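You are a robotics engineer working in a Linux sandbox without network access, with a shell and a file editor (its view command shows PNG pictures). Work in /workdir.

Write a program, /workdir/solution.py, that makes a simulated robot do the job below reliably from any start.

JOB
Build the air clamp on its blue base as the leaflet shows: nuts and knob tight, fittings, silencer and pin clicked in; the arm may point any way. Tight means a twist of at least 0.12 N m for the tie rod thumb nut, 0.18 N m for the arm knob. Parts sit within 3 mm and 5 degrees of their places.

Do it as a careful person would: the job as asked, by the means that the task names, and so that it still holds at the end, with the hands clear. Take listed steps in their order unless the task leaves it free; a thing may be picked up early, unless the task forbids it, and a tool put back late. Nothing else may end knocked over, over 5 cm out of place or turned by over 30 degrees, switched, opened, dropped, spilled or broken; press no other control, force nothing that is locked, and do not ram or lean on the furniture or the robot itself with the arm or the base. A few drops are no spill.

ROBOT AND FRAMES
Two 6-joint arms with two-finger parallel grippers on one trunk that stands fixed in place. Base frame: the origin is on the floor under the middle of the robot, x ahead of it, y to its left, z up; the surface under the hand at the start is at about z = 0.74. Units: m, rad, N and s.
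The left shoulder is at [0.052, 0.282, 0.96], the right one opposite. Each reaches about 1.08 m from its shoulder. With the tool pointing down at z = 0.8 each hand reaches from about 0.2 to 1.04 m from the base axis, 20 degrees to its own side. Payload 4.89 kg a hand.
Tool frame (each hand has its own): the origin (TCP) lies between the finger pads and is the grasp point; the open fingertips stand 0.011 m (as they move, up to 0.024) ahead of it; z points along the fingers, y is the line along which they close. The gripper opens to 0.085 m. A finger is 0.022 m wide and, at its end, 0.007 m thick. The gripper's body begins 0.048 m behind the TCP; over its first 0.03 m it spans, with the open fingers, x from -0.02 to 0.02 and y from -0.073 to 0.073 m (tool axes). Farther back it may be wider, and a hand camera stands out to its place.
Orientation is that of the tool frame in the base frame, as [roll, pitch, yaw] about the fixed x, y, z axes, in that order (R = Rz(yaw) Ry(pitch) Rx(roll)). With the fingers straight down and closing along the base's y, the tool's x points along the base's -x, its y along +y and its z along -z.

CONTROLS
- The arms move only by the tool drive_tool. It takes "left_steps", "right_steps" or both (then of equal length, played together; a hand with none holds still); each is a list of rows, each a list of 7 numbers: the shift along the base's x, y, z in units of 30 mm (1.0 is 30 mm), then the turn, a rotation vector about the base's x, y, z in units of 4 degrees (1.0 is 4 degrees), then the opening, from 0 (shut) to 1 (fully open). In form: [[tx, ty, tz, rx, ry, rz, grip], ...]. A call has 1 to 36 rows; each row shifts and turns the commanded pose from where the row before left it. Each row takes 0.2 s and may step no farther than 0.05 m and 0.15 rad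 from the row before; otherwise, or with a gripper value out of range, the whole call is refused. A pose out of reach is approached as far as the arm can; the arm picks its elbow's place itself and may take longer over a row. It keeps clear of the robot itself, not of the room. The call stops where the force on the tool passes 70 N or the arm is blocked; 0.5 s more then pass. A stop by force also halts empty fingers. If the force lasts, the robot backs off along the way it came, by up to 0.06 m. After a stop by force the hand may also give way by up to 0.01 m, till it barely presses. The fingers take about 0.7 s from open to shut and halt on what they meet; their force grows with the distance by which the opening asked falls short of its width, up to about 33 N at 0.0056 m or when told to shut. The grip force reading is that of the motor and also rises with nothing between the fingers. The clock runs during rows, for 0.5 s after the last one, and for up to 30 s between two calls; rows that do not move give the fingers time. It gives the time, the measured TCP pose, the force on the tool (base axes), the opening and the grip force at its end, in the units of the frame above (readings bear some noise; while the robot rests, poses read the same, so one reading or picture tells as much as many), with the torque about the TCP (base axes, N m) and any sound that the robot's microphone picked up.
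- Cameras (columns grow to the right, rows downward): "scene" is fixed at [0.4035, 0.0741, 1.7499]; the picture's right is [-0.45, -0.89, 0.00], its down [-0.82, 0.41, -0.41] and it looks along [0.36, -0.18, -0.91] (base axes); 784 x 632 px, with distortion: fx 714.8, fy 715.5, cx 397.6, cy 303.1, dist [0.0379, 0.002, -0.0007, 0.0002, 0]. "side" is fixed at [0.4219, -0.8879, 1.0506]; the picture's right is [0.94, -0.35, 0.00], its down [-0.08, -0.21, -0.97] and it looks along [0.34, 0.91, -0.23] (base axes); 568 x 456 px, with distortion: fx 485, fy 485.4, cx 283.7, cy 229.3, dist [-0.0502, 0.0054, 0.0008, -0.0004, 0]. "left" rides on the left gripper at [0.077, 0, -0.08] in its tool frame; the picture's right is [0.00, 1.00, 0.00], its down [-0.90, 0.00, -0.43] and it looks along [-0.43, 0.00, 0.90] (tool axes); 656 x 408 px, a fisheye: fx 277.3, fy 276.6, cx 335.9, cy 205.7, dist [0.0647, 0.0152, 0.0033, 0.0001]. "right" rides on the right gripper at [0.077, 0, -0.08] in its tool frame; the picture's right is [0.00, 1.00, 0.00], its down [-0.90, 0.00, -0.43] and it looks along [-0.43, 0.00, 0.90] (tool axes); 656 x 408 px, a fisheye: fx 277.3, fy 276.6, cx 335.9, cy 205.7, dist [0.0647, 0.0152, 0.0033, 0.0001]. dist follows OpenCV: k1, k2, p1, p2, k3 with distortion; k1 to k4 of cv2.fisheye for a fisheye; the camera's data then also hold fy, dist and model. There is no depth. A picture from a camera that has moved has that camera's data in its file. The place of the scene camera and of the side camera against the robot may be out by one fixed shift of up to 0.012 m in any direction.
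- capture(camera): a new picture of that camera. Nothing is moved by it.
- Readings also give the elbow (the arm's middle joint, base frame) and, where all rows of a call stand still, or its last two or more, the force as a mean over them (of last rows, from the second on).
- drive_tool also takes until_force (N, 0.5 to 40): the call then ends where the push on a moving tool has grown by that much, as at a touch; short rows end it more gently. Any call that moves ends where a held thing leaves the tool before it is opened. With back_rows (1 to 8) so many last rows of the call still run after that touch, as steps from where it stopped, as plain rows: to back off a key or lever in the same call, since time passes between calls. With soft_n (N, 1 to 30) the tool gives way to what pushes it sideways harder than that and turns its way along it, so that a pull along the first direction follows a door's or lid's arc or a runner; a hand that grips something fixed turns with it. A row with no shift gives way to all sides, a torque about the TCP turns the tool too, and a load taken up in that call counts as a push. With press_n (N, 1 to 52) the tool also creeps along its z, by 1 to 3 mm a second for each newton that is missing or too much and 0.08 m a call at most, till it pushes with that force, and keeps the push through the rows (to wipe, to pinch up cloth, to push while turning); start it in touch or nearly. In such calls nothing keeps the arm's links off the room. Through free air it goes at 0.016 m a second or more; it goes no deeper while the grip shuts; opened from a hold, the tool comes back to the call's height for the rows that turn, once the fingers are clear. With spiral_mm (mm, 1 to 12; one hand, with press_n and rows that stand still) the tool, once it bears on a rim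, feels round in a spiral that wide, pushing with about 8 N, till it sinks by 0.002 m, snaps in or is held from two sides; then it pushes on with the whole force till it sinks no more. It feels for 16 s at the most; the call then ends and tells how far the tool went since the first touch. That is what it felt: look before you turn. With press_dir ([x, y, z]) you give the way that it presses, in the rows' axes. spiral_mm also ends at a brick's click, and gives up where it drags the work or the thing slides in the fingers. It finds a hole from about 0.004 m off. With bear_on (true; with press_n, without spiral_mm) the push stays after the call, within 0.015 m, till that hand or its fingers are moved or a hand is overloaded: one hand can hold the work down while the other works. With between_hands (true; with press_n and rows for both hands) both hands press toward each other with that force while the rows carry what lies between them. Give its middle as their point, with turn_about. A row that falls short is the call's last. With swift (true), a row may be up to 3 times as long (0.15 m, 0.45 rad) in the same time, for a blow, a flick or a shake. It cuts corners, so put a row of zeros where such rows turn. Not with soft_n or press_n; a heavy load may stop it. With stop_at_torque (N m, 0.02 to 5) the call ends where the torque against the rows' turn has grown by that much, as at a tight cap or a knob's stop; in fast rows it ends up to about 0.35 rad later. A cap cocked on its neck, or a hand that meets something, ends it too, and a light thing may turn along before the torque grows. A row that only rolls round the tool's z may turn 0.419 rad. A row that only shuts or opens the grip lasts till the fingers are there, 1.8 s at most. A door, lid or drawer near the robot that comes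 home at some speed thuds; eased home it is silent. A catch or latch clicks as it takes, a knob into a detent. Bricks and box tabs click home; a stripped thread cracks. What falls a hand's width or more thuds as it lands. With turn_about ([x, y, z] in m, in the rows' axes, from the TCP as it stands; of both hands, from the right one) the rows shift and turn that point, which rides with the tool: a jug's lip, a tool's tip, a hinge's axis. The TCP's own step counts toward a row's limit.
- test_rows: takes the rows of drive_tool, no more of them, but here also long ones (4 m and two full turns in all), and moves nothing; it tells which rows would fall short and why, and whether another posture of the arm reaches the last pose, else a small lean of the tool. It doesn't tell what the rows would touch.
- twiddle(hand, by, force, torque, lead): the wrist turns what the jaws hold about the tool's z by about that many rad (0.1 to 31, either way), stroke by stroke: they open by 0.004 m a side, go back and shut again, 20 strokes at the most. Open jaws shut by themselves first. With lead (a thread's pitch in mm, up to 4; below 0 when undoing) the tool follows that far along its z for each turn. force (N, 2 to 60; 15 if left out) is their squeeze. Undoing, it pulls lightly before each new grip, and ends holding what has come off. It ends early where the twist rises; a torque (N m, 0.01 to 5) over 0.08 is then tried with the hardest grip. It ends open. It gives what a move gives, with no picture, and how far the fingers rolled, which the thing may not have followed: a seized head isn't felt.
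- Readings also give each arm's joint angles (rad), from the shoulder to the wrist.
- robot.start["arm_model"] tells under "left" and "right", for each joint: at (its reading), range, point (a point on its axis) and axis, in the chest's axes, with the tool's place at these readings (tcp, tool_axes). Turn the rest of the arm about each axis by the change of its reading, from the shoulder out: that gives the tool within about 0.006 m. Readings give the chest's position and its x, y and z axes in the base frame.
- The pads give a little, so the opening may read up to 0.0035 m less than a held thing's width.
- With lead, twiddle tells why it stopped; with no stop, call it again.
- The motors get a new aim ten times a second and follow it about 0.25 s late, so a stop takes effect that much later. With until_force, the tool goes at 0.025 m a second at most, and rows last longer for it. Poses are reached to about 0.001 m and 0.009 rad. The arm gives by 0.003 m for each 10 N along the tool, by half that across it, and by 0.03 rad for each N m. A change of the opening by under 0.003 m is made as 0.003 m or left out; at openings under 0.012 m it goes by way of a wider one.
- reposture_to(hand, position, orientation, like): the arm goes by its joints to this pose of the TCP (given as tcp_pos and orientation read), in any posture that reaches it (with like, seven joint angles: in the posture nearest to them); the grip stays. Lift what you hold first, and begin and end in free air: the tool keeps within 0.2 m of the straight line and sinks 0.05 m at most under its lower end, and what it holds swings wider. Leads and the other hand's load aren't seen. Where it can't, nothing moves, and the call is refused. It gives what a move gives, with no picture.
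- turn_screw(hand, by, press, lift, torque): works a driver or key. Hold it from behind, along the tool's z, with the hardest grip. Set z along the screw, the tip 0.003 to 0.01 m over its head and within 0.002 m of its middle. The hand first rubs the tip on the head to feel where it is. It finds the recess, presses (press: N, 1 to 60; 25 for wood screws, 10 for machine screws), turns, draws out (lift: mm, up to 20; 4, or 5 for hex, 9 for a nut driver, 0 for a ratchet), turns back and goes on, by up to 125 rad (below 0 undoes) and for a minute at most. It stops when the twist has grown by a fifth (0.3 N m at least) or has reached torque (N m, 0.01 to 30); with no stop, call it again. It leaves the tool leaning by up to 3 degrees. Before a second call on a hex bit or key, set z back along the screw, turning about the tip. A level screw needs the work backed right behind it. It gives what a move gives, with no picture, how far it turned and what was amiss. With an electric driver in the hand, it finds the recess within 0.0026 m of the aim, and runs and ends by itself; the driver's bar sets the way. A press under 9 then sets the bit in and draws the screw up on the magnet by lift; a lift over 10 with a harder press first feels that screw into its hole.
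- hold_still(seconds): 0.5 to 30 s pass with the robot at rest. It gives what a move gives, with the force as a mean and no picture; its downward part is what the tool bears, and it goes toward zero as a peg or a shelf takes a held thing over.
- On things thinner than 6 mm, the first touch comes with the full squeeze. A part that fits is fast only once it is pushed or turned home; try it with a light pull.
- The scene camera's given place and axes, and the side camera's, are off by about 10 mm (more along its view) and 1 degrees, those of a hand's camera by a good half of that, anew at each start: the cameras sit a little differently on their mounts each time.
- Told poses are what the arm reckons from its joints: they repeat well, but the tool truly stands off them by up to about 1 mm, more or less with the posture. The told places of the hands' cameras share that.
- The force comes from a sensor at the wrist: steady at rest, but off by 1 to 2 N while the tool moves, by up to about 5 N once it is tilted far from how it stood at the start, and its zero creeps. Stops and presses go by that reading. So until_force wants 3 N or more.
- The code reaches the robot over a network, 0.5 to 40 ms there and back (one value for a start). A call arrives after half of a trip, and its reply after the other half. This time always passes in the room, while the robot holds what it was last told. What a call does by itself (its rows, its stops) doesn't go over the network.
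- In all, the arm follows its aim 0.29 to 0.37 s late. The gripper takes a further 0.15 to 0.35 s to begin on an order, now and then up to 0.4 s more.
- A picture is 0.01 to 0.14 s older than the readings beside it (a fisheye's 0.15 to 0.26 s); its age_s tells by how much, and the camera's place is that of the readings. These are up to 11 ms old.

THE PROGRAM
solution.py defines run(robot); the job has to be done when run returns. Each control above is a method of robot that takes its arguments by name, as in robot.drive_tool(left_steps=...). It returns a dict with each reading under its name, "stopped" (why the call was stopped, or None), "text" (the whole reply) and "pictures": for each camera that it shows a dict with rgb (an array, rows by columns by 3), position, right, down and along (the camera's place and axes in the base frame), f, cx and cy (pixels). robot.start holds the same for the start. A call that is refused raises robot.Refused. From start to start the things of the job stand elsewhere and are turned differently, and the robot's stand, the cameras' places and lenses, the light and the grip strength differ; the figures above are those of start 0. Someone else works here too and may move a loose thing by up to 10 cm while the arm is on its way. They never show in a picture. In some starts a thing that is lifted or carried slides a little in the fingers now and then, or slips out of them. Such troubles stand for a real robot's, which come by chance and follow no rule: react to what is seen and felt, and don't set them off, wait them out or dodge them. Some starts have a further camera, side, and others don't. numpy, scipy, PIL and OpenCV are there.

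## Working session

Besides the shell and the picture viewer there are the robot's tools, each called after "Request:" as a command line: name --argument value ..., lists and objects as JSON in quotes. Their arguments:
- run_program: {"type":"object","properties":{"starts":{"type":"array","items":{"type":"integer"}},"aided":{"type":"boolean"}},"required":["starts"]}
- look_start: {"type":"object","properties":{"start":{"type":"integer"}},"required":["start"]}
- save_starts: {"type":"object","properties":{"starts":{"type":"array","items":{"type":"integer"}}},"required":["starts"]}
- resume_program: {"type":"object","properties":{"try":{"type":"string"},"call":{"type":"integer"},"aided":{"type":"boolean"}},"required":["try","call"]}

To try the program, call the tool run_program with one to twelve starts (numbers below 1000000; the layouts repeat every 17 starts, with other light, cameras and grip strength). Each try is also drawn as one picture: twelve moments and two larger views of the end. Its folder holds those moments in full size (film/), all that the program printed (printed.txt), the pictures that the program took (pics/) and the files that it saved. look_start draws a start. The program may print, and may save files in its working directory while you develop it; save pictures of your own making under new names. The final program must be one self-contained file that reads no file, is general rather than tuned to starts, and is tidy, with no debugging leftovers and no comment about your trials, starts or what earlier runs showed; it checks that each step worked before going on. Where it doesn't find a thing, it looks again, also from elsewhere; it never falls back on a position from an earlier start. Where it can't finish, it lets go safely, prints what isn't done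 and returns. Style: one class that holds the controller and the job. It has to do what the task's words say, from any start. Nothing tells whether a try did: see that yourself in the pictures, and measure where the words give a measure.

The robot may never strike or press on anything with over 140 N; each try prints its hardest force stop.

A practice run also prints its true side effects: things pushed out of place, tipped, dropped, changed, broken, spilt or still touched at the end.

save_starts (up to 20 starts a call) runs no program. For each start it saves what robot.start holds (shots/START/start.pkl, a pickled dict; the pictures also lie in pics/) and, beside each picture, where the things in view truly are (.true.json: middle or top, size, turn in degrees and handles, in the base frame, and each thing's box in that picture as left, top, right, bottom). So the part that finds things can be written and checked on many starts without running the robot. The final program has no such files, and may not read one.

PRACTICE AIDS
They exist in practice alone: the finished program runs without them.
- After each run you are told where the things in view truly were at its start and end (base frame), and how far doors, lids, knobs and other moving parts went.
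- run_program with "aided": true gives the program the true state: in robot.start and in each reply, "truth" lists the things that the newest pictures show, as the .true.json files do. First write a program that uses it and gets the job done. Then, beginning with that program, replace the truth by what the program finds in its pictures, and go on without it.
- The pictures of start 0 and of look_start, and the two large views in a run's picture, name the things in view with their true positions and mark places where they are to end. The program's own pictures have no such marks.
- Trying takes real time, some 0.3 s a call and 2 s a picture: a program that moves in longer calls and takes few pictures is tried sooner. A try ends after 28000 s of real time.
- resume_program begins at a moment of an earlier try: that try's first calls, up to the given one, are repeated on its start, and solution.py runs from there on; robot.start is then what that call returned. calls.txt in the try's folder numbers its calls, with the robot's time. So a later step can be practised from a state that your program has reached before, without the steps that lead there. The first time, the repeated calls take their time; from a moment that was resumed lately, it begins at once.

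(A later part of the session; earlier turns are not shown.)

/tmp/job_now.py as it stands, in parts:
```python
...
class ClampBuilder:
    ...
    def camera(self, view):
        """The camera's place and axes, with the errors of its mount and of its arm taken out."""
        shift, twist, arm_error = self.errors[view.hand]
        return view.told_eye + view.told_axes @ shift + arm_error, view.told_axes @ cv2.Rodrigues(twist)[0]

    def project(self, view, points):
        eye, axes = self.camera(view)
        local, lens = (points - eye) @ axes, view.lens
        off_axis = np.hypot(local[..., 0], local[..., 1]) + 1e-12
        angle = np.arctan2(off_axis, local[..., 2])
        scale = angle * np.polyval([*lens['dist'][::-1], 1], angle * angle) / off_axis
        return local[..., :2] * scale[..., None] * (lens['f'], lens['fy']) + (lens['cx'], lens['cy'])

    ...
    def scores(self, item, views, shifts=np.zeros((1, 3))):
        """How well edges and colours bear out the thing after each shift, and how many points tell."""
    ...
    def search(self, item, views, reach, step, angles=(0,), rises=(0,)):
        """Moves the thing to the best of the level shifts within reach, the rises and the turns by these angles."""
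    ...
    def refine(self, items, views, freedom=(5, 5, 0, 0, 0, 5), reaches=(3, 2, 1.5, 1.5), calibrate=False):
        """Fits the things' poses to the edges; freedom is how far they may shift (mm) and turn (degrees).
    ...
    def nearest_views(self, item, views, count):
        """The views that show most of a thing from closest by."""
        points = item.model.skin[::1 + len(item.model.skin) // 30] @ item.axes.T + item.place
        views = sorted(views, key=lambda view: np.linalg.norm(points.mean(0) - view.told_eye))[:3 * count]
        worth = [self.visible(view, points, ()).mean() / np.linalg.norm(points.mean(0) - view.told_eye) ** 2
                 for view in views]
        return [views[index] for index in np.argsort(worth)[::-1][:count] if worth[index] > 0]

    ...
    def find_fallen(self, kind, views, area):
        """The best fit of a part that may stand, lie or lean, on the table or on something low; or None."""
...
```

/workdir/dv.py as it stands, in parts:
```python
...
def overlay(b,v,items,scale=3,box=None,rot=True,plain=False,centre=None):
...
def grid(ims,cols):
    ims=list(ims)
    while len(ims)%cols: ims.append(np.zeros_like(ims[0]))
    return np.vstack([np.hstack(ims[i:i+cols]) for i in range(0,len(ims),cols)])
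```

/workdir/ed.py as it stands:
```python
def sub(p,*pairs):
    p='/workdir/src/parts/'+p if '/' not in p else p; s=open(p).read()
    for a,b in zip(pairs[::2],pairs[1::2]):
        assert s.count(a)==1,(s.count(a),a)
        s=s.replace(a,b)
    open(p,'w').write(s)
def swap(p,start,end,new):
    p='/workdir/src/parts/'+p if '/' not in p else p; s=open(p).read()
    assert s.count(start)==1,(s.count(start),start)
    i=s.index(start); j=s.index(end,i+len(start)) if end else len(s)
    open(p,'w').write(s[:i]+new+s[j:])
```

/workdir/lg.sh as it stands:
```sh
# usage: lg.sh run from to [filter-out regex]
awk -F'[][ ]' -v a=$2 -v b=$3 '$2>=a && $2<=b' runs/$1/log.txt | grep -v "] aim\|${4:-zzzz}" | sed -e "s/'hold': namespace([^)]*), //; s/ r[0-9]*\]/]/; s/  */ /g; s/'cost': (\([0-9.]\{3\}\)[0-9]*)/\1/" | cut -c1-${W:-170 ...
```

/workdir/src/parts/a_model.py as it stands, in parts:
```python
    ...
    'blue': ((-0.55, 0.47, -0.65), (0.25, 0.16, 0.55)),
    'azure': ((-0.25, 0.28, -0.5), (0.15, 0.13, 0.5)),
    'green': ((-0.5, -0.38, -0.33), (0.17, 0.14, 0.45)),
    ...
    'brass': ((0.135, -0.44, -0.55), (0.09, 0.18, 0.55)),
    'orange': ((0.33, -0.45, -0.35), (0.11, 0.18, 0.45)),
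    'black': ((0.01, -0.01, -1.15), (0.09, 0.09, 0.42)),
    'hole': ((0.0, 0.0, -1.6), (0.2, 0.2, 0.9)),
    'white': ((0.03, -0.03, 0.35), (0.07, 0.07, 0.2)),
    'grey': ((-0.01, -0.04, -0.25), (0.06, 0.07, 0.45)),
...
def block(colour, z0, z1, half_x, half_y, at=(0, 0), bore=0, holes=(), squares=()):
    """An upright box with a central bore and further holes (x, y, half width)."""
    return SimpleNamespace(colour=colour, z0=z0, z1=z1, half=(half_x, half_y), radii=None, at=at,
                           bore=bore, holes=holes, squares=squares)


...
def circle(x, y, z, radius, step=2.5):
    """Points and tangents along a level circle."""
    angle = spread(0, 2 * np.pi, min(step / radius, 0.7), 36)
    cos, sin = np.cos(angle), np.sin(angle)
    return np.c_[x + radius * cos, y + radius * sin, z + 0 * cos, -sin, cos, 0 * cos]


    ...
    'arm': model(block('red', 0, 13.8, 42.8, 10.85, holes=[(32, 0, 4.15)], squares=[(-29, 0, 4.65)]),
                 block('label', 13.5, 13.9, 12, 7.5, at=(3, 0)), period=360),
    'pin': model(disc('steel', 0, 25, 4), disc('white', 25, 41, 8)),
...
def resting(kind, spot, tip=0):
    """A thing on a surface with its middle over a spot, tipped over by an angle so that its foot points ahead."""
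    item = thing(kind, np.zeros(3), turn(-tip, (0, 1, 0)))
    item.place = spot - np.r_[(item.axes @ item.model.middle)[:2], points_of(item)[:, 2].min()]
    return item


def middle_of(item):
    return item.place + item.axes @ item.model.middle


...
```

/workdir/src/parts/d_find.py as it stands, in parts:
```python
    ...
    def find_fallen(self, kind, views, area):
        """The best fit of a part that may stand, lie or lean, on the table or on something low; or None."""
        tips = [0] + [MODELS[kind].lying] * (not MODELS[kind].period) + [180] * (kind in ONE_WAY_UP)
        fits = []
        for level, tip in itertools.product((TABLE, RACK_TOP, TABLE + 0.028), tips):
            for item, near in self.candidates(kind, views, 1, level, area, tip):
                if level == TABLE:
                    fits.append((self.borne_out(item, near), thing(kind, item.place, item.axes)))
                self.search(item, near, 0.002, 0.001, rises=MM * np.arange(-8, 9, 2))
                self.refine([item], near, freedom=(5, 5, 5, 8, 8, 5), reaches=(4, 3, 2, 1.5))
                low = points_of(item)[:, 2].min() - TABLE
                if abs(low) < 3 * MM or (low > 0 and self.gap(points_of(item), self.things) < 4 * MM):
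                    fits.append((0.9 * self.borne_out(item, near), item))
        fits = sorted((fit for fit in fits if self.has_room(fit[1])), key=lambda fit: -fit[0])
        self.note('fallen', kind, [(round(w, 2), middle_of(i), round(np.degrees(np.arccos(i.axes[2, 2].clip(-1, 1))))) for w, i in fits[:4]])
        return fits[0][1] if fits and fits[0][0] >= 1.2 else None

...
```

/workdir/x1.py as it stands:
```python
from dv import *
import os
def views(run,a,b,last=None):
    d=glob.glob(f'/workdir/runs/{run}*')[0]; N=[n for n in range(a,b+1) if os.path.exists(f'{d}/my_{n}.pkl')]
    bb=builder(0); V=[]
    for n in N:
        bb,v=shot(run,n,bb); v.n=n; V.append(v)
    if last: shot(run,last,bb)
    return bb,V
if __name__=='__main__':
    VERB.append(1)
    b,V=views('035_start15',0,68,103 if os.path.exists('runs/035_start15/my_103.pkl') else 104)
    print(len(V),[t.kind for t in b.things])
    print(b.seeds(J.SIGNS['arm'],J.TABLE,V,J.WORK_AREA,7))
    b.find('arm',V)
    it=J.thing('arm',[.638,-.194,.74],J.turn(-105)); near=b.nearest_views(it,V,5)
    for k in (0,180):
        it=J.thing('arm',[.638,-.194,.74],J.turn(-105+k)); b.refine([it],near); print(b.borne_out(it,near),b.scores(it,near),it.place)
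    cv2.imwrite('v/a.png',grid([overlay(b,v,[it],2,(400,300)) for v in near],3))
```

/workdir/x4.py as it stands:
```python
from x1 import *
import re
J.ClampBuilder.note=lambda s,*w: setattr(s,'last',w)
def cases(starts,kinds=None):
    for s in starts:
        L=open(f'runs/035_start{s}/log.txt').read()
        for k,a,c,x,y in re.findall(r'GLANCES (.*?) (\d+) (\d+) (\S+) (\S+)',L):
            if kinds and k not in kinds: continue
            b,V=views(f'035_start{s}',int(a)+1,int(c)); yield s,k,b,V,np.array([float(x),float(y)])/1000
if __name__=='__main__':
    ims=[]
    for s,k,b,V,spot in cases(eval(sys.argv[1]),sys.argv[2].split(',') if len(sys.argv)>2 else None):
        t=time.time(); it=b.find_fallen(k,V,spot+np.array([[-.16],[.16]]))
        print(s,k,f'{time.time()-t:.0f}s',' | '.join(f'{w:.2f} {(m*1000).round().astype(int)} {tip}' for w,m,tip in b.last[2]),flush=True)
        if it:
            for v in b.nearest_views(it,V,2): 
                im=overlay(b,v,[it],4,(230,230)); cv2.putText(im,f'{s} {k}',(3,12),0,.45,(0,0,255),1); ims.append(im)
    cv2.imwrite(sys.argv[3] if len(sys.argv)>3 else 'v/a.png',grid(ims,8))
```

```bash
cd /workdir; python - <<'E'
from ed import *
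sub('a_model.py',"'orange': ((0.33, -0.45, -0.35), (0.11, 0.18, 0.45))","'orange': ((0.29, -0.43, -0.45), (0.12, 0.2, 0.45))",
"'azure': ((-0.25, 0.28, -0.5), (0.15, 0.13, 0.5))","'azure': ((-0.25, 0.28, -0.55), (0.15, 0.14, 0.55))",
"'white': ((0.03, -0.03, 0.35), (0.07, 0.07, 0.2))","'white': ((0.03, -0.04, 0.33), (0.06, 0.06, 0.21))")
sub('d_find.py',"fits[0][0] >= 1.2 else None","fits[0][0] >= 0.7 else None")
E
time python x4.py "[9,11,12,13,15,16]" "fitting,silencer,pin,nut,bush,knob,piston rod,arm" v/a.png
```

```text
9 fitting 2s 1.33 [ 770 -202  748] 90 | 1.18 [ 770 -202  748] 91 | 0.30 [ 779 -199  741] 174 | 0.22 [ 765 -203  757] 92
9 silencer 5s 1.32 [ 808 -372  747] 90 | 1.17 [ 808 -372  748] 91 | 0.62 [ 798 -370  761] 0 | 0.58 [ 798 -370  761] 0
9 pin 9s 0.60 [680 -73 759] 86 | 0.55 [671 -94 764] 83 | 0.47 [712  33 753] 81 | 0.39 [793  28 768] 83
9 nut 20s 2.17 [824 214 751] 0 | 1.98 [824 214 751] 1 | 1.97 [824 214 751] 1 | 1.04 [792 346 748] 90
9 bush 8s 2.54 [ 869 -260  755] 0 | 2.38 [ 869 -260  756] 0 | 2.38 [ 869 -260  756] 0 | 1.15 [ 873 -258  749] 180
9 knob 14s 2.35 [684  87 750] 0 | 2.04 [684  87 750] 1 | 2.01 [684  87 750] 1 | 1.04 [684  85 748] 180
9 piston rod 6s 1.94 [644  58 747] 0 | 1.71 [644  58 748] 0 | 1.62 [644  58 750] 0 | 0.25 [640  56 760] 98
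9 fitting 3s 1.70 [ 724 -250  789] 2 | 1.41 [ 770 -202  748] 90 | 1.22 [ 770 -202  748] 94 | 0.39 [ 774 -200  743] 180
9 nut 15s 2.04 [ 825 -158  751] 0 | 1.92 [ 825 -159  751] 1 | 1.91 [ 825 -159  751] 1 | 1.00 [676 -72 751] 0
11 fitting 4s 1.29 [ 812 -291  747] 90 | 1.21 [ 812 -291  747] 92 | 0.47 [ 683 -149  768] 0 | 0.41 [ 686 -151  755] 170
11 silencer 3s 1.02 [ 726 -495  749] 84 | 1.02 [ 726 -495  749] 84 | 0.98 [ 726 -495  749] 84 | 0.86 [ 727 -497  747] 90
11 pin 8s 1.01 [ 778 -263  747] 92 | 0.86 [ 778 -263  749] 81 | 0.82 [ 778 -263  747] 84 | 0.69 [ 612 -115  761] 81
11 nut 18s 2.17 [ 899 -321  751] 0 | 1.97 [ 899 -321  751] 1 | 1.93 [ 899 -321  751] 1 | 1.19 [ 810 -468  758] 90
11 bush 6s 2.38 [ 953 -234  755] 0 | 2.23 [ 952 -234  755] 1 | 2.21 [ 953 -234  755] 1 | 1.11 [ 954 -232  749] 180
11 knob 12s 1.53 [ 831 -199  753] 90 | 1.53 [ 831 -199  753] 90 | 1.39 [ 831 -199  754] 88 | 1.39 [ 831 -199  754] 88
11 piston rod 4s 0.17 [893  70 766] 96 | 0.17 [893  59 772] 100 | 0.15 [897  63 781] 99 | 0.12 [881  64 756] 0
11 fitting 5s 1.45 [ 758 -289  748] 90 | 1.17 [ 821 -338  747] 90 | 1.17 [ 758 -289  748] 86 | 1.08 [ 757 -290  750] 88
11 nut 17s 2.37 [ 627 -380  751] 0 | 2.11 [ 627 -380  750] 1 | 1.31 [ 460 -302  748] 90 | 1.12 [ 800 -341  748] 90
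11 arm 17s 2.40 [720 218 747] 180 | 2.33 [720 218 747] 180 | 2.33 [720 218 747] 180 | 2.33 [720 218 747] 180
12 fitting 3s 1.09 [ 795 -445  748] 90 | 0.93 [ 795 -445  748] 91 | 0.21 [ 802 -447  743] 180 | 0.16 [ 783 -445  768] 0
12 silencer 1s 0.61 [ 727 -422  778] 85 | 0.55 [ 727 -420  780] 2
12 pin 6s 0.82 [ 666 -324  748] 180 | 0.76 [ 667 -324  748] 179 | 0.75 [ 666 -324  748] 179 | 0.61 [ 667 -323  749] 81
12 nut 11s 2.33 [725  77 751] 0 | 2.03 [725  77 751] 1 | 2.03 [725  77 751] 0 | 1.16 [880 -48 767] 87
12 bush 4s 2.47 [ 631 -183  755] 0 | 2.26 [ 631 -183  755] 1 | 2.25 [ 631 -183  755] 1 | 1.40 [ 633 -183  749] 180
12 knob 7s 2.31 [ 641 -339  750] 0 | 2.09 [ 641 -339  750] 2 | 2.08 [ 641 -339  750] 2 | 1.44 [ 809 -400  748] 180
12 piston rod 7s 2.09 [665  50 747] 0 | 1.81 [665  50 748] 0 | 1.75 [665  51 748] 0 | 0.28 [ 660 -121  747] 0
12 nut 9s 2.32 [728 -96 751] 0 | 2.07 [728 -96 751] 1 | 2.07 [728 -96 751] 1 | 1.03 [906  12 768] 88
12 arm 9s 2.51 [ 707 -210  747] 180 | 2.51 [ 707 -210  747] 180 | 2.51 [ 707 -210  747] 180 | 2.51 [ 707 -210  747] 180
13 fitting 1s 1.30 [ 717 -220  778] 87 | -0.03 [ 746 -195  743] 180
13 silencer 5s 0.94 [ 713 -361  748] 84 | 0.94 [ 713 -361  748] 85 | 0.94 [ 713 -361  748] 85 | 0.74 [ 713 -362  747] 90
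13 pin 6s 1.68 [ 949 -247  773] 0 | 1.60 [ 949 -247  773] 1 | 1.59 [ 949 -247  773] 1 | 0.75 [776 -99 763] 81
13 nut 12s 2.54 [ 670 -188  751] 0 | 2.31 [ 670 -188  751] 1 | 2.25 [ 670 -188  751] 1 | 0.78 [ 671 -193  748] 90
13 bush 7s 2.65 [ 660 -279  755] 0 | 2.46 [ 660 -279  755] 1 | 2.46 [ 660 -279  755] 1 | 1.19 [ 661 -278  749] 180
13 knob 6s 2.41 [ 864 -119  750] 0 | 2.14 [ 864 -119  750] 1 | 2.14 [ 864 -119  750] 1 | 1.45 [ 743 -224  779] 108
13 piston rod 6s 2.24 [ 801 -143  747] 0 | 2.00 [ 801 -143  747] 0 | 1.91 [ 801 -143  748] 0 | 0.32 [ 652 -285  747] 0
13 nut 10s 2.48 [ 898 -183  751] 0 | 2.27 [ 898 -183  751] 1 | 2.25 [ 898 -183  751] 1 | 1.31 [909 -68 753] 1
13 arm 9s 2.47 [651   1 747] 180 | 2.47 [651   1 747] 180 | 2.47 [651   1 747] 180 | 2.47 [651   1 747] 180
15 fitting 0s 
15 silencer 3s 0.68 [ 598 -345  746] 87 | 0.68 [ 598 -345  746] 87 | 0.68 [ 598 -345  747] 90 | 0.68 [ 598 -345  747] 90
15 pin 5s 1.03 [ 635 -197  753] 78 | 1.03 [ 635 -197  753] 78 | 0.95 [ 634 -195  749] 81 | 0.95 [ 634 -195  749] 81
15 nut 9s 2.46 [ 872 -324  751] 0 | 2.27 [ 872 -324  752] 1 | 2.27 [ 872 -324  752] 1 | 1.97 [ 966 -159  752] 1
15 bush 3s 2.50 [ 802 -110  755] 0 | 2.34 [ 802 -110  756] 1 | 2.32 [ 802 -110  756] 1 | 1.05 [ 802 -113  749] 180
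15 piston rod 9s 1.87 [967 215 747] 0 | 1.82 [967 215 749] 0 | 1.81 [967 215 749] 0 | 0.40 [964 216 760] 98
15 nut 11s 2.14 [ 871 -323  752] 3 | 2.14 [ 871 -322  753] 3 | 1.20 [ 954 -158  763] 2 | 1.08 [937 -13 762] 91
16 fitting 2s 1.25 [ 773 -276  748] 90 | 1.21 [ 773 -276  747] 93 | 0.51 [ 771 -279  750] 96 | 0.19 [ 759 -287  768] 0
16 silencer 1s 1.83 [ 724 -440  783] 2 | 0.39 [ 727 -435  778] 94
16 pin 5s 1.14 [ 854 -353  747] 92 | 1.01 [ 854 -352  749] 81 | 0.82 [ 854 -352  749] 82 | 0.43 [ 688 -329  787] 1
16 nut 11s 2.21 [ 880 -469  751] 0 | 2.07 [ 881 -468  751] 1 | 1.83 [ 881 -469  753] 3 | 0.97 [ 724 -562  748] 90
16 bush 5s 1.71 [1017    8  749] 180 | 1.71 [1017    8  749] 180 | 1.61 [1017    8  749] 177 | 1.60 [1017    8  749] 178
16 knob 7s 2.28 [ 738 -173  750] 0 | 2.11 [ 738 -173  750] 1 | 2.11 [ 738 -173  750] 1 | 1.37 [ 739 -174  748] 180
16 piston rod 7s 2.03 [638 -30 747] 0 | 1.82 [638 -30 748] 0 | 1.80 [638 -30 747] 0 | 0.31 [636 -44 747] 0
16 fitting 1s 1.04 [ 773 -276  747] 90 | 0.98 [ 773 -276  747] 92 | 0.93 [ 773 -276  747] 92 | 0.25 [ 759 -288  768] 0
16 nut 9s 2.45 [ 863 -308  751] 0 | 2.20 [ 863 -308  751] 0 | 2.20 [ 863 -308  751] 1 | 1.95 [ 881 -466  753] 4
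16 arm 9s 2.57 [ 659 -298  747] 180 | 2.57 [ 659 -298  747] 180 | 2.57 [ 659 -298  747] 180 | 2.49 [ 659 -298  747] 176
real	6m42.449s
user	6m42.423s
sys	0m0.427s
```

```bash
cd /workdir; grep -h "LOST nut\|LOST arm\|LOST bush\|LOST piston\|LOST knob" runs/035_start{15,16}/log.txt | cut -c1-260; cat > x8.py <<'E'
from x4 import *
ims=[]
for s,k,b,V,spot in cases([11,12,13,16],['arm']):
    it=b.find_fallen(k,V,spot+np.array([[-.16],[.16]]))
    v=min(V,key=lambda v:np.linalg.norm((b.camera(v)[0]-it.place)[:2]))
    S=6; xs=np.arange(-48*S,48*S)/S/1000; ys=np.arange(-16*S,16*S)/S/1000
    c=J.middle_of(it); c[2]=J.TABLE+.0138
    P=c+xs[None,:,None]*it.axes[:,0]-ys[:,None,None]*np.cross(J.UP,it.axes[:,0])
    im=cv2.remap(np.clip(v.lens['rgb']*128./v.grey,0,255).astype(np.uint8),b.project(v,P).astype(np.float32),None,cv2.INTER_CUBIC)[...,::-1].copy()
    for z in range(-45,48,5):
        for w in range(-10,11,5): cv2.circle(im,((z+48)*S,(w+16)*S),1,(255,255,0),-1)
        cv2.putText(im,str(z),((z+48)*S-8,12),0,.35,(0,0,255),1)
    ims.append(im)
cv2.imwrite('v/a.png',grid(ims,2))
E
python x8.py
```

```text
[163 348s r386] LOST nut [ 0.872 -0.324  0.864] [([0.823, -0.157, 0.751], 162.0, 0), ([0.966, -0.158, 0.751], 27.0, 0), ([0.949, -0.002, 0.751], 165.0, 0), ([0.871, -0.324, 0.751], -14.0, 0)]
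[180 377s r409] LOST bush [ 0.803 -0.109  0.865] [([0.802, -0.111, 0.752], -139.0, 0)]
[205 428s r443] LOST piston rod [0.967 0.214 0.865] [([0.967, 0.214, 0.8], 28.0, 0)]
[229 474s r482] LOST nut [ 0.823 -0.156  0.865] [([0.869, -0.184, 0.747], -13.0, 90), ([0.966, -0.158, 0.751], 27.0, 0), ([0.949, -0.002, 0.751], 165.0, 0), ([0.871, -0.324, 0.751], -14.0, 0)]
[131 267s r305] LOST nut [ 0.718 -0.544  0.865] [([0.808, -0.28, 0.751], 47.0, 0), ([0.863, -0.308, 0.751], 141.0, 0), ([0.724, -0.562, 0.747], 27.0, 90), ([0.882, -0.468, 0.751], 102.0, 0)]
[148 298s r332] LOST bush [ 0.983 -0.048  0.864] [([1.017, 0.008, 0.752], 13.0, 180)]
[165 329s r359] LOST knob [ 0.738 -0.173  0.865] [([0.738, -0.173, 0.749], 63.0, 0)]
[182 356s r382] LOST piston rod [ 0.638 -0.029  0.865] [([0.638, -0.03, 0.8], 80.0, 0)]
[216 416s r425] LOST nut [ 0.863 -0.307  0.865] [([0.808, -0.28, 0.751], 47.0, 0), ([0.863, -0.308, 0.751], 168.0, 0), ([0.724, -0.562, 0.747], 27.0, 90), ([0.882, -0.468, 0.751], 102.0, 0)]
[233 447s r450] LOST arm [ 0.659 -0.298  0.866] [([0.659, -0.298, 0.747], -65.0, 0)]
```

View /workdir/v/a.png

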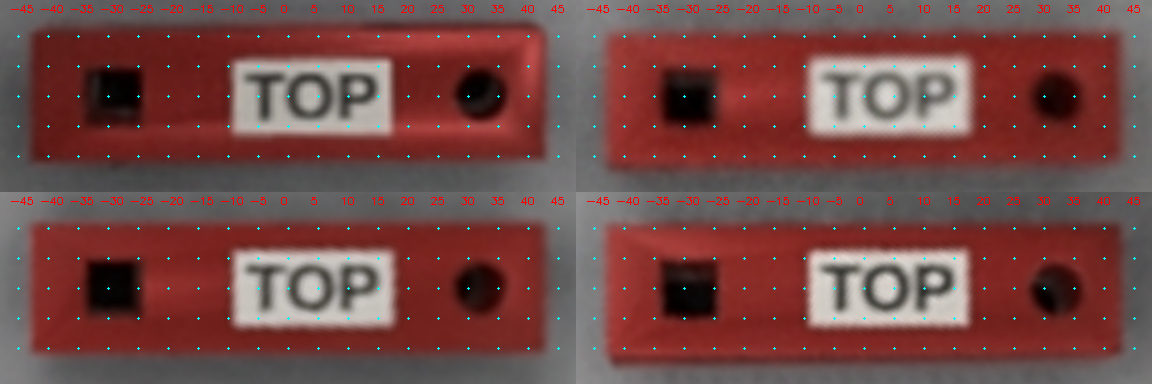

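```bash
cd /workdir; python - <<'E'
from ed import *
sub('a_model.py',"block('label', 13.5, 13.9, 12, 7.5, at=(3, 0))","block('label', 13.4, 14.15, 13.3, 6.3, at=(4.3, 0))")
E
cat > x9.py <<'E'
from x4 import *
ims=[]
C={(s,i):c for s in (9,11,12,15,16) for i,c in enumerate(cases([s],['nut']))}
for key,p,yaw,real in [((15,1),(869,-184),-13,1),((16,0),(724,-562),27,1),((9,0),(792,346),0,0),((11,0),(810,-468),0,0),((11,1),(460,-302),0,0),((12,0),(880,-48),0,0)]:
    s,k,b,V,spot=C[key]
    it=J.resting('nut',np.r_[np.array(p)/1000,.74],90); near=b.nearest_views(it,V,3)
    b.search(it,near,.004,.001,np.arange(0,180,5)); b.refine([it],near); print(key,b.scores(it,near),it.place,[np.round(b.scores(it,[v])[0],2) for v in near])
    for v in near: ims.append(overlay(b,v,[it],6,(270,270),plain=v is near[0]))
cv2.imwrite('v/a.png',grid(ims,6))
E
python x9.py
```

```text
(15, 1) (array([0.4]), array([0.831]), 144) [ 0.872 -0.173  0.748] [array([0.57]), array([0.17]), array([0.44])]
(16, 0) (array([0.344]), array([0.843]), 160) [ 0.719 -0.552  0.748] [array([0.17]), array([0.43]), array([0.44])]
(9, 0) (array([0.658]), array([0.454]), 43) [0.806 0.342 0.748] [array([0.54]), array([0.97])]
(11, 0) (array([0.286]), array([0.809]), 86) [ 0.799 -0.469  0.748] [array([0.27]), array([0.3])]
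(11, 1) (array([0.513]), array([0.527]), 53) [ 0.464 -0.291  0.748] [array([0.51])]
(12, 0) (array([0.208]), array([0.719]), 42) [ 0.889 -0.048  0.748] [array([0.16]), array([0.43])]
```

View /workdir/v/a.png

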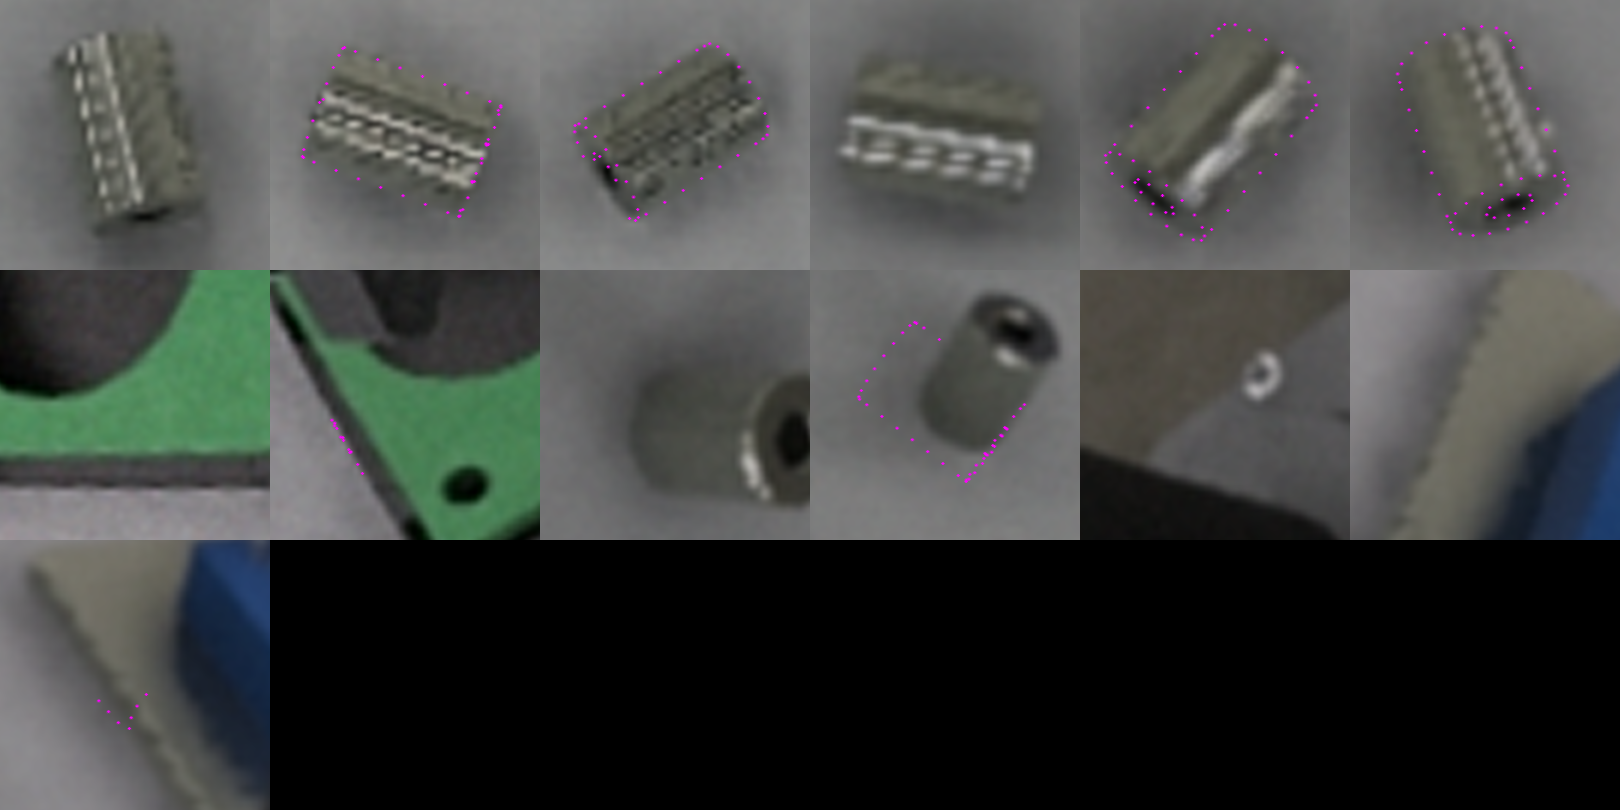

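```bash
cd /workdir; ls runs | tail -40 | tr '\n' ' '; echo; for k in "buffer ring" gasket barrel "piston rod" "piston ring" head bush wiper nut arm knob silencer fitting pin; do echo "$k: $(grep -h "seated $k " runs/032_start*/log.txt | awk '{print $(NF-1)"/"$NF}' | sed 's/\.00\//\//' | tr '\n' ' ')"; done; grep -h "TROUBLE\|NOT \|NO CLICK" runs/032_start*/log.txt | cut -d']' -f2 | sort | uniq -c | sort -rn
```

```text
020_start0 021_start0 022_start0 023_start0 024_start0 025_start0 026_start0 026_start1 026_start2 026_start3 026_start4 026_start5 027_start0 028_start1 028_start10 028_start14 028_start2 028_start3 028_start4 028_start5 028_start6 029_start0 030_start0 031_start0 032_start1 032_start2 032_start3 032_start4 032_start5 032_start6 032_start7 032_start8 033_start1 034_start1 035_start11 035_start12 035_start13 035_start15 035_start16 035_start9 
buffer ring: 0/2.99 2/2.29 0/2.25 3/2.43 -1/2.55 0/3.03 0/2.82 -1/3.22 0/2.93 2/2.38 2/2.27 1/3.10 -2/0.09 37/-0.01 37/-0.03 11/0.05 -1/3.01 1/2.65 1/2.58 
gasket: -1/3.14 -4/0.00 -2/3.05 -2/3.17 -2/3.08 -1/3.22 -4/0.00 -2/2.96 -2/3.13 -2/2.76 -2/3.34 -1/3.03 -2/3.12 25/-0.04 9/0.29 13/0.28 -3/0.00 -1/3.14 -2/3.07 
barrel: -1/2.01 0/2.81 -1/1.88 1/1.80 -2/3.03 0/1.47 1/1.48 
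piston rod: -2/1.15 0/0.49 -1/0.31 -1/0.42 -1/0.64 0/1.10 1/0.98 -1/0.61 -1/0.71 3/0.79 -1/1.18 -2/1.02 0/0.60 -2/0.64 3/0.79 0/0.73 
piston ring: -2/3.16 -1/2.43 -1/2.83 2/2.48 1/2.17 -1/2.96 -2/2.39 
head: 0/2.33 -1/2.77 -1/2.46 -2/2.42 -2/2.53 0/0.02 -4/0.21 -4/0.22 -2/0.34 0/2.42 
bush: 0/2.77 4/2.49 2/1.73 0/2.21 -1/2.23 -1/2.53 45/0.07 -4/-0.19 19/0.07 -4/0.46 0/2.06 
wiper: 1/2.44 1/2.37 3/2.34 -3/2.26 0/2.21 3/2.54 2/2.22 20/0.17 49/-0.06 23/0.03 4/0.12 2/2.31 
nut: -1/1.18 -1/0.59 1/0.05 7/0.06 -4/0.22 19/-0.32 12/0.01 21/0.11 49/0.11 26/-0.04 34/0.06 17/0.66 44/-0.07 0/1.77 47/0.18 15/0.66 1/0.95 45/-0.11 48/0.03 -2/1.30 0/1.23 1/0.73 -1/1.14 -1/1.06 -2/1.13 10/0.90 -4/1.31 0/1.23 0/1.03 2/1.06 -2/1.58 0/1.66 1/0.81 -2/1.84 -1/2.10 0/1.95 -1/1.72 -1/1.45 48/0.49 44/-0.03 22/0.36 0/1.42 1/1.68 -4/0.27 -4/0.35 -4/1.06 
arm: -3/0.17 -4/0.30 4/0.28 -4/0.41 -4/1.71 -4/1.83 -4/1.98 
knob: -3/1.64 1/1.37 0/1.56 
silencer: 1/2.19 -3/1.79 8/1.10 11/0.77 1/0.17 -4/0.49 
fitting: -1/1.59 1/1.45 -3/1.30 -2/1.30 0/1.40 0/1.38 
pin: -4/1.07 -2/0.56 0/1.24 -2/0.07 -2/1.26 
      5  TROUBLE the rod's square does not turn into line
      5  TROUBLE no arm can be taken
      5  NO CLICK fitting
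      4  TROUBLE the nut was not found again
      4  TROUBLE no knob can be taken
      3  TROUBLE the nut is not where it was
      3  NOT SEATED nut
      2  TROUBLE the nut slipped out of the fingers
      2  TROUBLE the fingers missed the gasket
      2  NOT TIGHT nut
      2  NOT TIGHT knob
      2  NOT SEATED piston rod
      1  TROUBLE the wiper slipped out of the fingers
      1  TROUBLE the right hand was held up on its way
      1  TROUBLE the left hand has no free way
      1  TROUBLE the gasket slipped out of the fingers
      1  TROUBLE the gasket is not where it was
      1  TROUBLE the bush slipped out of the fingers
      1  TROUBLE the buffer ring slipped out of the fingers
      1  NOT SEATED wiper
      1  NOT SEATED silencer
      1  NOT SEATED head
      1  NOT SEATED gasket
      1  NOT SEATED bush
      1  NOT SEATED buffer ring
      1  NOT SEATED arm
      1  NO CLICK silencer
      1  NO CLICK pin
```

```bash
cd /workdir; ./lg.sh 032_start4 60 900 "truth-est\|route" | cut -c1-150 | head -150
```

```text
[68 132s] base [863.911 -60.38 740. ] -0.07 2.73
[68 132s] leaflet [1.9347843854872018, 0.9458548547836256] [ 1.056 -0.057 0.74 ]
[68 132s] find gasket [2.9, 2.82, 0.24, 0.17, 0.16, 0.15, 0.12, 0.1, 0.04]
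[68 132s] find silencer [1.58, 0.19, 0.17, 0.15, 0.15, 0.12, 0.06]
[68 132s] find fitting [1.82, 1.75, 0.32, 0.3, 0.17, 0.16, 0.15, 0.15, 0.05]
[68 132s] find head [2.87, 0.0]
[68 132s] find arm [2.29, 0.2, 0.19]
[68 132s] find buffer ring [2.68, 2.67, 0.29, 0.21]
[68 132s] find piston ring [2.72, -0.12]
[68 132s] find piston rod [1.98, 0.26]
[68 132s] find bush [2.22, 0.28]
[68 132s] find barrel [2.31, 0.21, 0.08, 0.06, -0.0, -0.0, -0.02]
[68 132s] find knob [2.65, 0.88, 0.67, 0.65, 0.52, 0.5, 0.19]
[68 132s] find wiper [2.62, 0.77, 0.7, 0.67, 0.6, 0.45, 0.22]
[68 132s] find pin [1.72, 0.22, 0.19, 0.16, 0.16, 0.12, 0.1]
[68 132s] find nut [2.39, 2.1, 2.08, 1.96, 1.24, 1.13, 0.52, 0.32, 0.3, 0.27, 0.25, 0.22, 0.18, 0.16, 0.05, 0.04]
[68 132s] stock {} {'left': ([[-0.008, -0.001, -0.01 ], [-0.001, 0. , 0.001], [-0. , -0. , -0. ]]), 'right': ([[-0. , 0.005, 0.002], [ 0.002, 0.006, 0
[68 132s] === STEP 0 buffer ring MB 345
[68 132s] plan buffer ring [0.722 0.079 0.74 ] {0.4, 'hand': 'right', 'take': ([ 0.722, 0.079, 0.765, 30. , 0. ]), 'put': ([ 0.864, -0.06 , 0.791, 75.
[71 175s] confirm buffer ring 2.99 [ 0.299 -0.043 0. ] 0.00
[74 180s] gripped buffer ring 27.60 27.80
[75 180s] slide buffer ring -0.23 2.12
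[78 188s] slide buffer ring -0.50 1.74
[80 190s] touch buffer ring [ 0.41 0.447 -0.3 ] [-0.1, -0.4, 0.6] 0
[83 194s] seated buffer ring -1.00 3.22
[83 194s] === STEP 1 gasket MB 345
[83 194s] plan gasket [0.899 0.24 0.754] {3.4, 'hand': 'left', 'take': ([ 0.899, 0.24 , 0.771, -88.6 , 18. ]), 'put': ([ 0.864, -0.061, 0.783, -90.089
[86 205s] confirm gasket 3.15 [0.287 0.269 0. ] 1.41
[89 211s] gripped gasket 54.00 54.00
[90 211s] slide gasket -0.30 3.29
[93 218s] slide gasket 4.59 1.54
[95 222s] touch gasket [ 0.228 0.158 43.411] [-1.1, -1.1, -0.6] 43.22
[98 225s] seated gasket -2.00 3.13
[98 225s] === STEP 2 barrel MB 345
[98 225s] plan barrel [0.965 0.118 0.74 ] {2.9, 'hand': 'left', 'take': ([ 0.979, 0.147, 0.797, -35.006, 14. ]), 'put': ([ 0.858, -0.029, 0.826, -0.08
[100 230s] confirm barrel 1.93 [0.022 0.155 0. ] 145.01
[103 235s] gripped barrel 30.40 29.40
[104 235s] slide barrel 1.15 0.84
[107 242s] slide barrel 1.01 1.12
[109 245s] touch barrel [ 0.791 0.046 82.847] [0.7, -0.9, -2.0] 0
[110 258s] press 8 {'spiral_mm': 2} -1.80 None None rst touch: [0.0009, -0.0019, -0.0802]chest position: [0.0002, -0.0001, 0.9599]chest axes: [[1.0, 0
[111 259s] spiral barrel [-0.019 -0.106 0.683] [1.1, 1.9, -5.2]
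[114 262s] seated barrel 1.00 1.80
[114 262s] === STEP 3 piston rod MB 345
[114 262s] plan piston rod [0.648 0.09 0.74 ] {0.6, 'hand': 'right', 'take': ([ 0.646, 0.089, 0.833, 30. , 5. ]), 'put': ([ 0.862, -0.061, 0.867, 15. 
[117 275s] confirm piston rod 1.78 [ 0.504 -0.482 -0. ] 0.00
[120 280s] gripped piston rod 14.00 14.00
[121 280s] slide piston rod -0.65 2.13
[124 288s] slide piston rod 0.28 2.31
[126 294s] touch piston rod [ 1.347 0.385 -0.087] [-1.2, -0.7, 4.0] 0
[130 299s] seated piston rod 1.00 0.98
[130 299s] === STEP 4 piston ring MB 345
[130 299s] plan piston ring [0.794 0.094 0.74 ] {1.4, 'hand': 'right', 'take': ([ 0.793, 0.093, 0.764, 30. , 3. ]), 'put': ([ 0.863, -0.061, 0.812, 15
[132 303s] confirm piston ring 2.93 [ 0.305 -0.098 -0. ] -0.00
[135 308s] gripped piston ring 35.60 35.80
[136 308s] slide piston ring -0.05 2.57
[139 315s] slide piston ring -0.52 2.24
[141 320s] touch piston ring [-0.008 0.316 47.093] [0.5, -0.4, -1.0] 46.99
[144 323s] seated piston ring 2.00 2.48
[144 323s] === STEP 5 buffer ring MB 345
[144 323s] plan buffer ring [ 0.615 -0.036 0.74 ] {1.2, 'hand': 'right', 'take': ([ 0.614, -0.037, 0.765, 30. , 3. ]), 'put': ([ 0.863, -0.061, 0.821,
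[146 327s] confirm buffer ring 2.95 [ 0.032 -0.008 -0. ] 0.00
[149 332s] gripped buffer ring 27.60 27.80
[150 332s] slide buffer ring -0.51 2.36
[153 339s] slide buffer ring -1.01 1.47
[155 343s] touch buffer ring [ 0.138 -0.269 38.503] [0.3, 0.1, -0.1] 38.92
[158 346s] seated buffer ring 0.00 2.93
[158 346s] === STEP 6 gasket MB 345
[158 346s] plan gasket [0.815 0.245 0.754] {3.4, 'hand': 'left', 'take': ([ 0.815, 0.247, 0.772, -90.019, 30. ]), 'put': ([ 0.864, -0.058, 0.837, -90.
[161 358s] confirm gasket 2.93 [ 0.404 -0.08 0. ] -0.10
[164 364s] gripped gasket 54.00 54.00
[165 364s] slide gasket -0.17 2.52
[168 372s] slide gasket 0.17 2.19
[170 376s] touch gasket [-0.265 -0.264 18.202] [-1.5, -1.8, -0.3] 18.13
[173 379s] seated gasket -2.00 2.76
[173 379s] === STEP 7 head MB 345
[173 379s] plan head [ 0.902 -0.213 0.74 ] {3.3, 'hand': 'right', 'take': ([ 0.904, -0.217, 0.765, 117.376, 26. ]), 'put': ([ 0.864, -0.065, 0.847, 89
[176 393s] confirm head 1.27 [-0.443 -0.075 0. ] 27.35
[179 399s] gripped head 54.00 54.00
[180 399s] slide head 0 0.35
[183 406s] slide head 0 0.09
[185 411s] touch head [ 0.116 -0.172 9.193] [-0.2, -1.1, -2.8] 8.80
[188 414s] seated head -2.00 2.42
[188 414s] === STEP 8 bush MB 345
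[188 414s] plan bush [ 0.646 -0.152 0.74 ] {0.3, 'hand': 'right', 'take': ([ 0.645, -0.152, 0.781, 15. , 3. ]), 'put': ([ 0.863, -0.061, 0.865, 15. , 
[190 419s] confirm bush 2.18 [-0.098 -0.087 -0. ] 0.00
[193 424s] gripped bush 27.60 28.00
[194 424s] slide bush -0.20 1.96
[196 428s] CALL drive_tool stopped in row 5 (right hand): the held thing left the tool; the commanded pose is now the measured one None
[197 428s] LOST bush [ 0.649 -0.151 0.832] [([0.644, -0.152, 0.752], -95.0, 0)]
[197 428s] TROUBLE the bush slipped out of the fingers
[205 443s] find bush [2.59]
[205 443s] found again bush [ 0.649 -0.151 0.832] [ 0.644 -0.152 0.74 ]
[205 443s] plan bush [ 0.644 -0.152 0.74 ] {0.3, 'hand': 'right', 'take': ([ 0.643, -0.152, 0.781, 15. , 3. ]), 'put': ([ 0.863, -0.061, 0.865, 15. , 
[207 448s] confirm bush 2.23 [ 0.233 0.133 -0. ] -0.00
[210 453s] gripped bush 27.60 28.00
[211 453s] slide bush 0.17 2.02
[214 459s] slide bush 0.01 1.82
[216 465s] touch bush [ 0.63 -0.065 0.1 ] [0.1, -0.1, 0.2] 0
[219 468s] seated bush -1.00 2.23
[219 468s] === STEP 9 wiper MB 345
[219 468s] plan wiper [ 0.801 -0.276 0.74 ] {0.2, 'hand': 'right', 'take': ([ 0.799, -0.275, 0.765, -30. , 3. ]), 'put': ([ 0.863, -0.061, 0.873, 15. 
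[221 473s] confirm wiper 2.67 [ 0.435 -0.103 -0. ] -0.00
[224 479s] gripped wiper 23.60 23.80
[225 479s] slide wiper -0.08 2.25
[228 485s] slide wiper -0.22 2.09
[230 490s] touch wiper [-0.219 -0.105 -0.099] [0.6, -0.2, 0.4] 0
[233 493s] seated wiper 0.00 2.21
[233 493s] === STEP 10 nut MB 345
[233 493s] plan nut [ 0.622 -0.299 0.74 ] {0.0, 'hand': 'right', 'take': ([ 0.622, -0.299, 0.775, 0. , 0. ]), 'put': ([ 0.845, -0.096, 0.881, 30. , 0.
[235 498s] confirm nut 1.70 [-0.022 0.071 -0. ] 0.00
[238 503s] gripped nut 15.60 15.70
[239 503s] slide nut -0.28 2.00
[242 509s] slide nut -0.32 1.90
[244 511s] touch nut [ 0.024 -0.079 -0.3 ] [0.1, -0.1, 0.7] 0
[245 574s] twiddle 18.68 3.30 None
[246 635s] twiddle 34.38 5.90 None
[247 669s] CALL twiddle the twist at the wrist rose to the torque asked for None
[247 669s] twiddle 37.93 6.70 the twist at the wrist rose to the torque asked for
[249 670s] seated nut 0.00 1.23
[249 670s] === STEP 11 nut MB 345
[249 670s] plan nut [ 0.708 -0.085 0.74 ] {0.2, 'hand': 'right', 'take': ([ 0.708, -0.085, 0.775, 15. , 0. ]), 'put': ([ 0.883, -0.096, 0.881, -30. , 
[251 673s] confirm nut 1.21 [-0.003 0.613 -0. ] -0.00
[254 678s] gripped nut 16.00 15.70
[255 678s] slide nut 0.19 1.58
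[258 685s] slide nut 0.24 0.76
[260 688s] touch nut [ 0.394 -0.315 -0.501] [0.6, -0.5, 0.2] 0
[261 750s] twiddle 17.63 2.20 None
[262 811s] twiddle 33.34 3.80 None
[263 846s] CALL twiddle the twist at the wrist rose to the torque asked for None
[263 846s] twiddle 38.00 4.60 the twist at the wrist rose to the torque asked for
[265 848s] seated nut 0.00 1.03
[265 848s] === STEP 12 nut MB 345
[265 848s] plan nut [ 0.839 -0.44 0.74 ] {1.9, 'hand': 'right', 'take': ([ 0.838, -0.44 , 0.776, -15. , 3. ]), 'put': ([ 0.882, -0.025, 0.882, 30. , 3
[267 852s] confirm nut 1.47 [ 0.077 0.444 -0. ] 0.00
[270 857s] gripped nut 15.60 15.70
[271 857s] slide nut -0.48 2.18
[274 868s] slide nut -0.48 0.70
[276 870s] touch nut [-0.155 -0.633 -0.501] [1.1, -0.6, 0.1] 0
[277 934s] twiddle 18.50 1.80 None
[278 995s] twiddle 34.21 4.10 None
[279 1028s] CALL twiddle the twist at the wrist rose to the torque asked for None
[279 1028s] twiddle 37.73 4.90 the twist at the wrist rose to the torque asked for
[281 1030s] seated nut 2.00 1.06
[281 1030s] === STEP 13 nut MB 345
[281 1030s] plan nut [ 0.74 -0.049 0.74 ] {0.2, 'hand': 'right', 'take': ([ 0.74 , -0.049, 0.775, 15. , 0. ]), 'put': ([ 0.845, -0.024, 0.881, -30. , 
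[283 1034s] confirm nut 1.69 [ 0.119 0.151 -0. ] -0.00
[286 1039s] gripped nut 14.80 15.70
[287 1039s] slide nut 0.53 1.80
[290 1044s] slide nut 0.37 2.09
```

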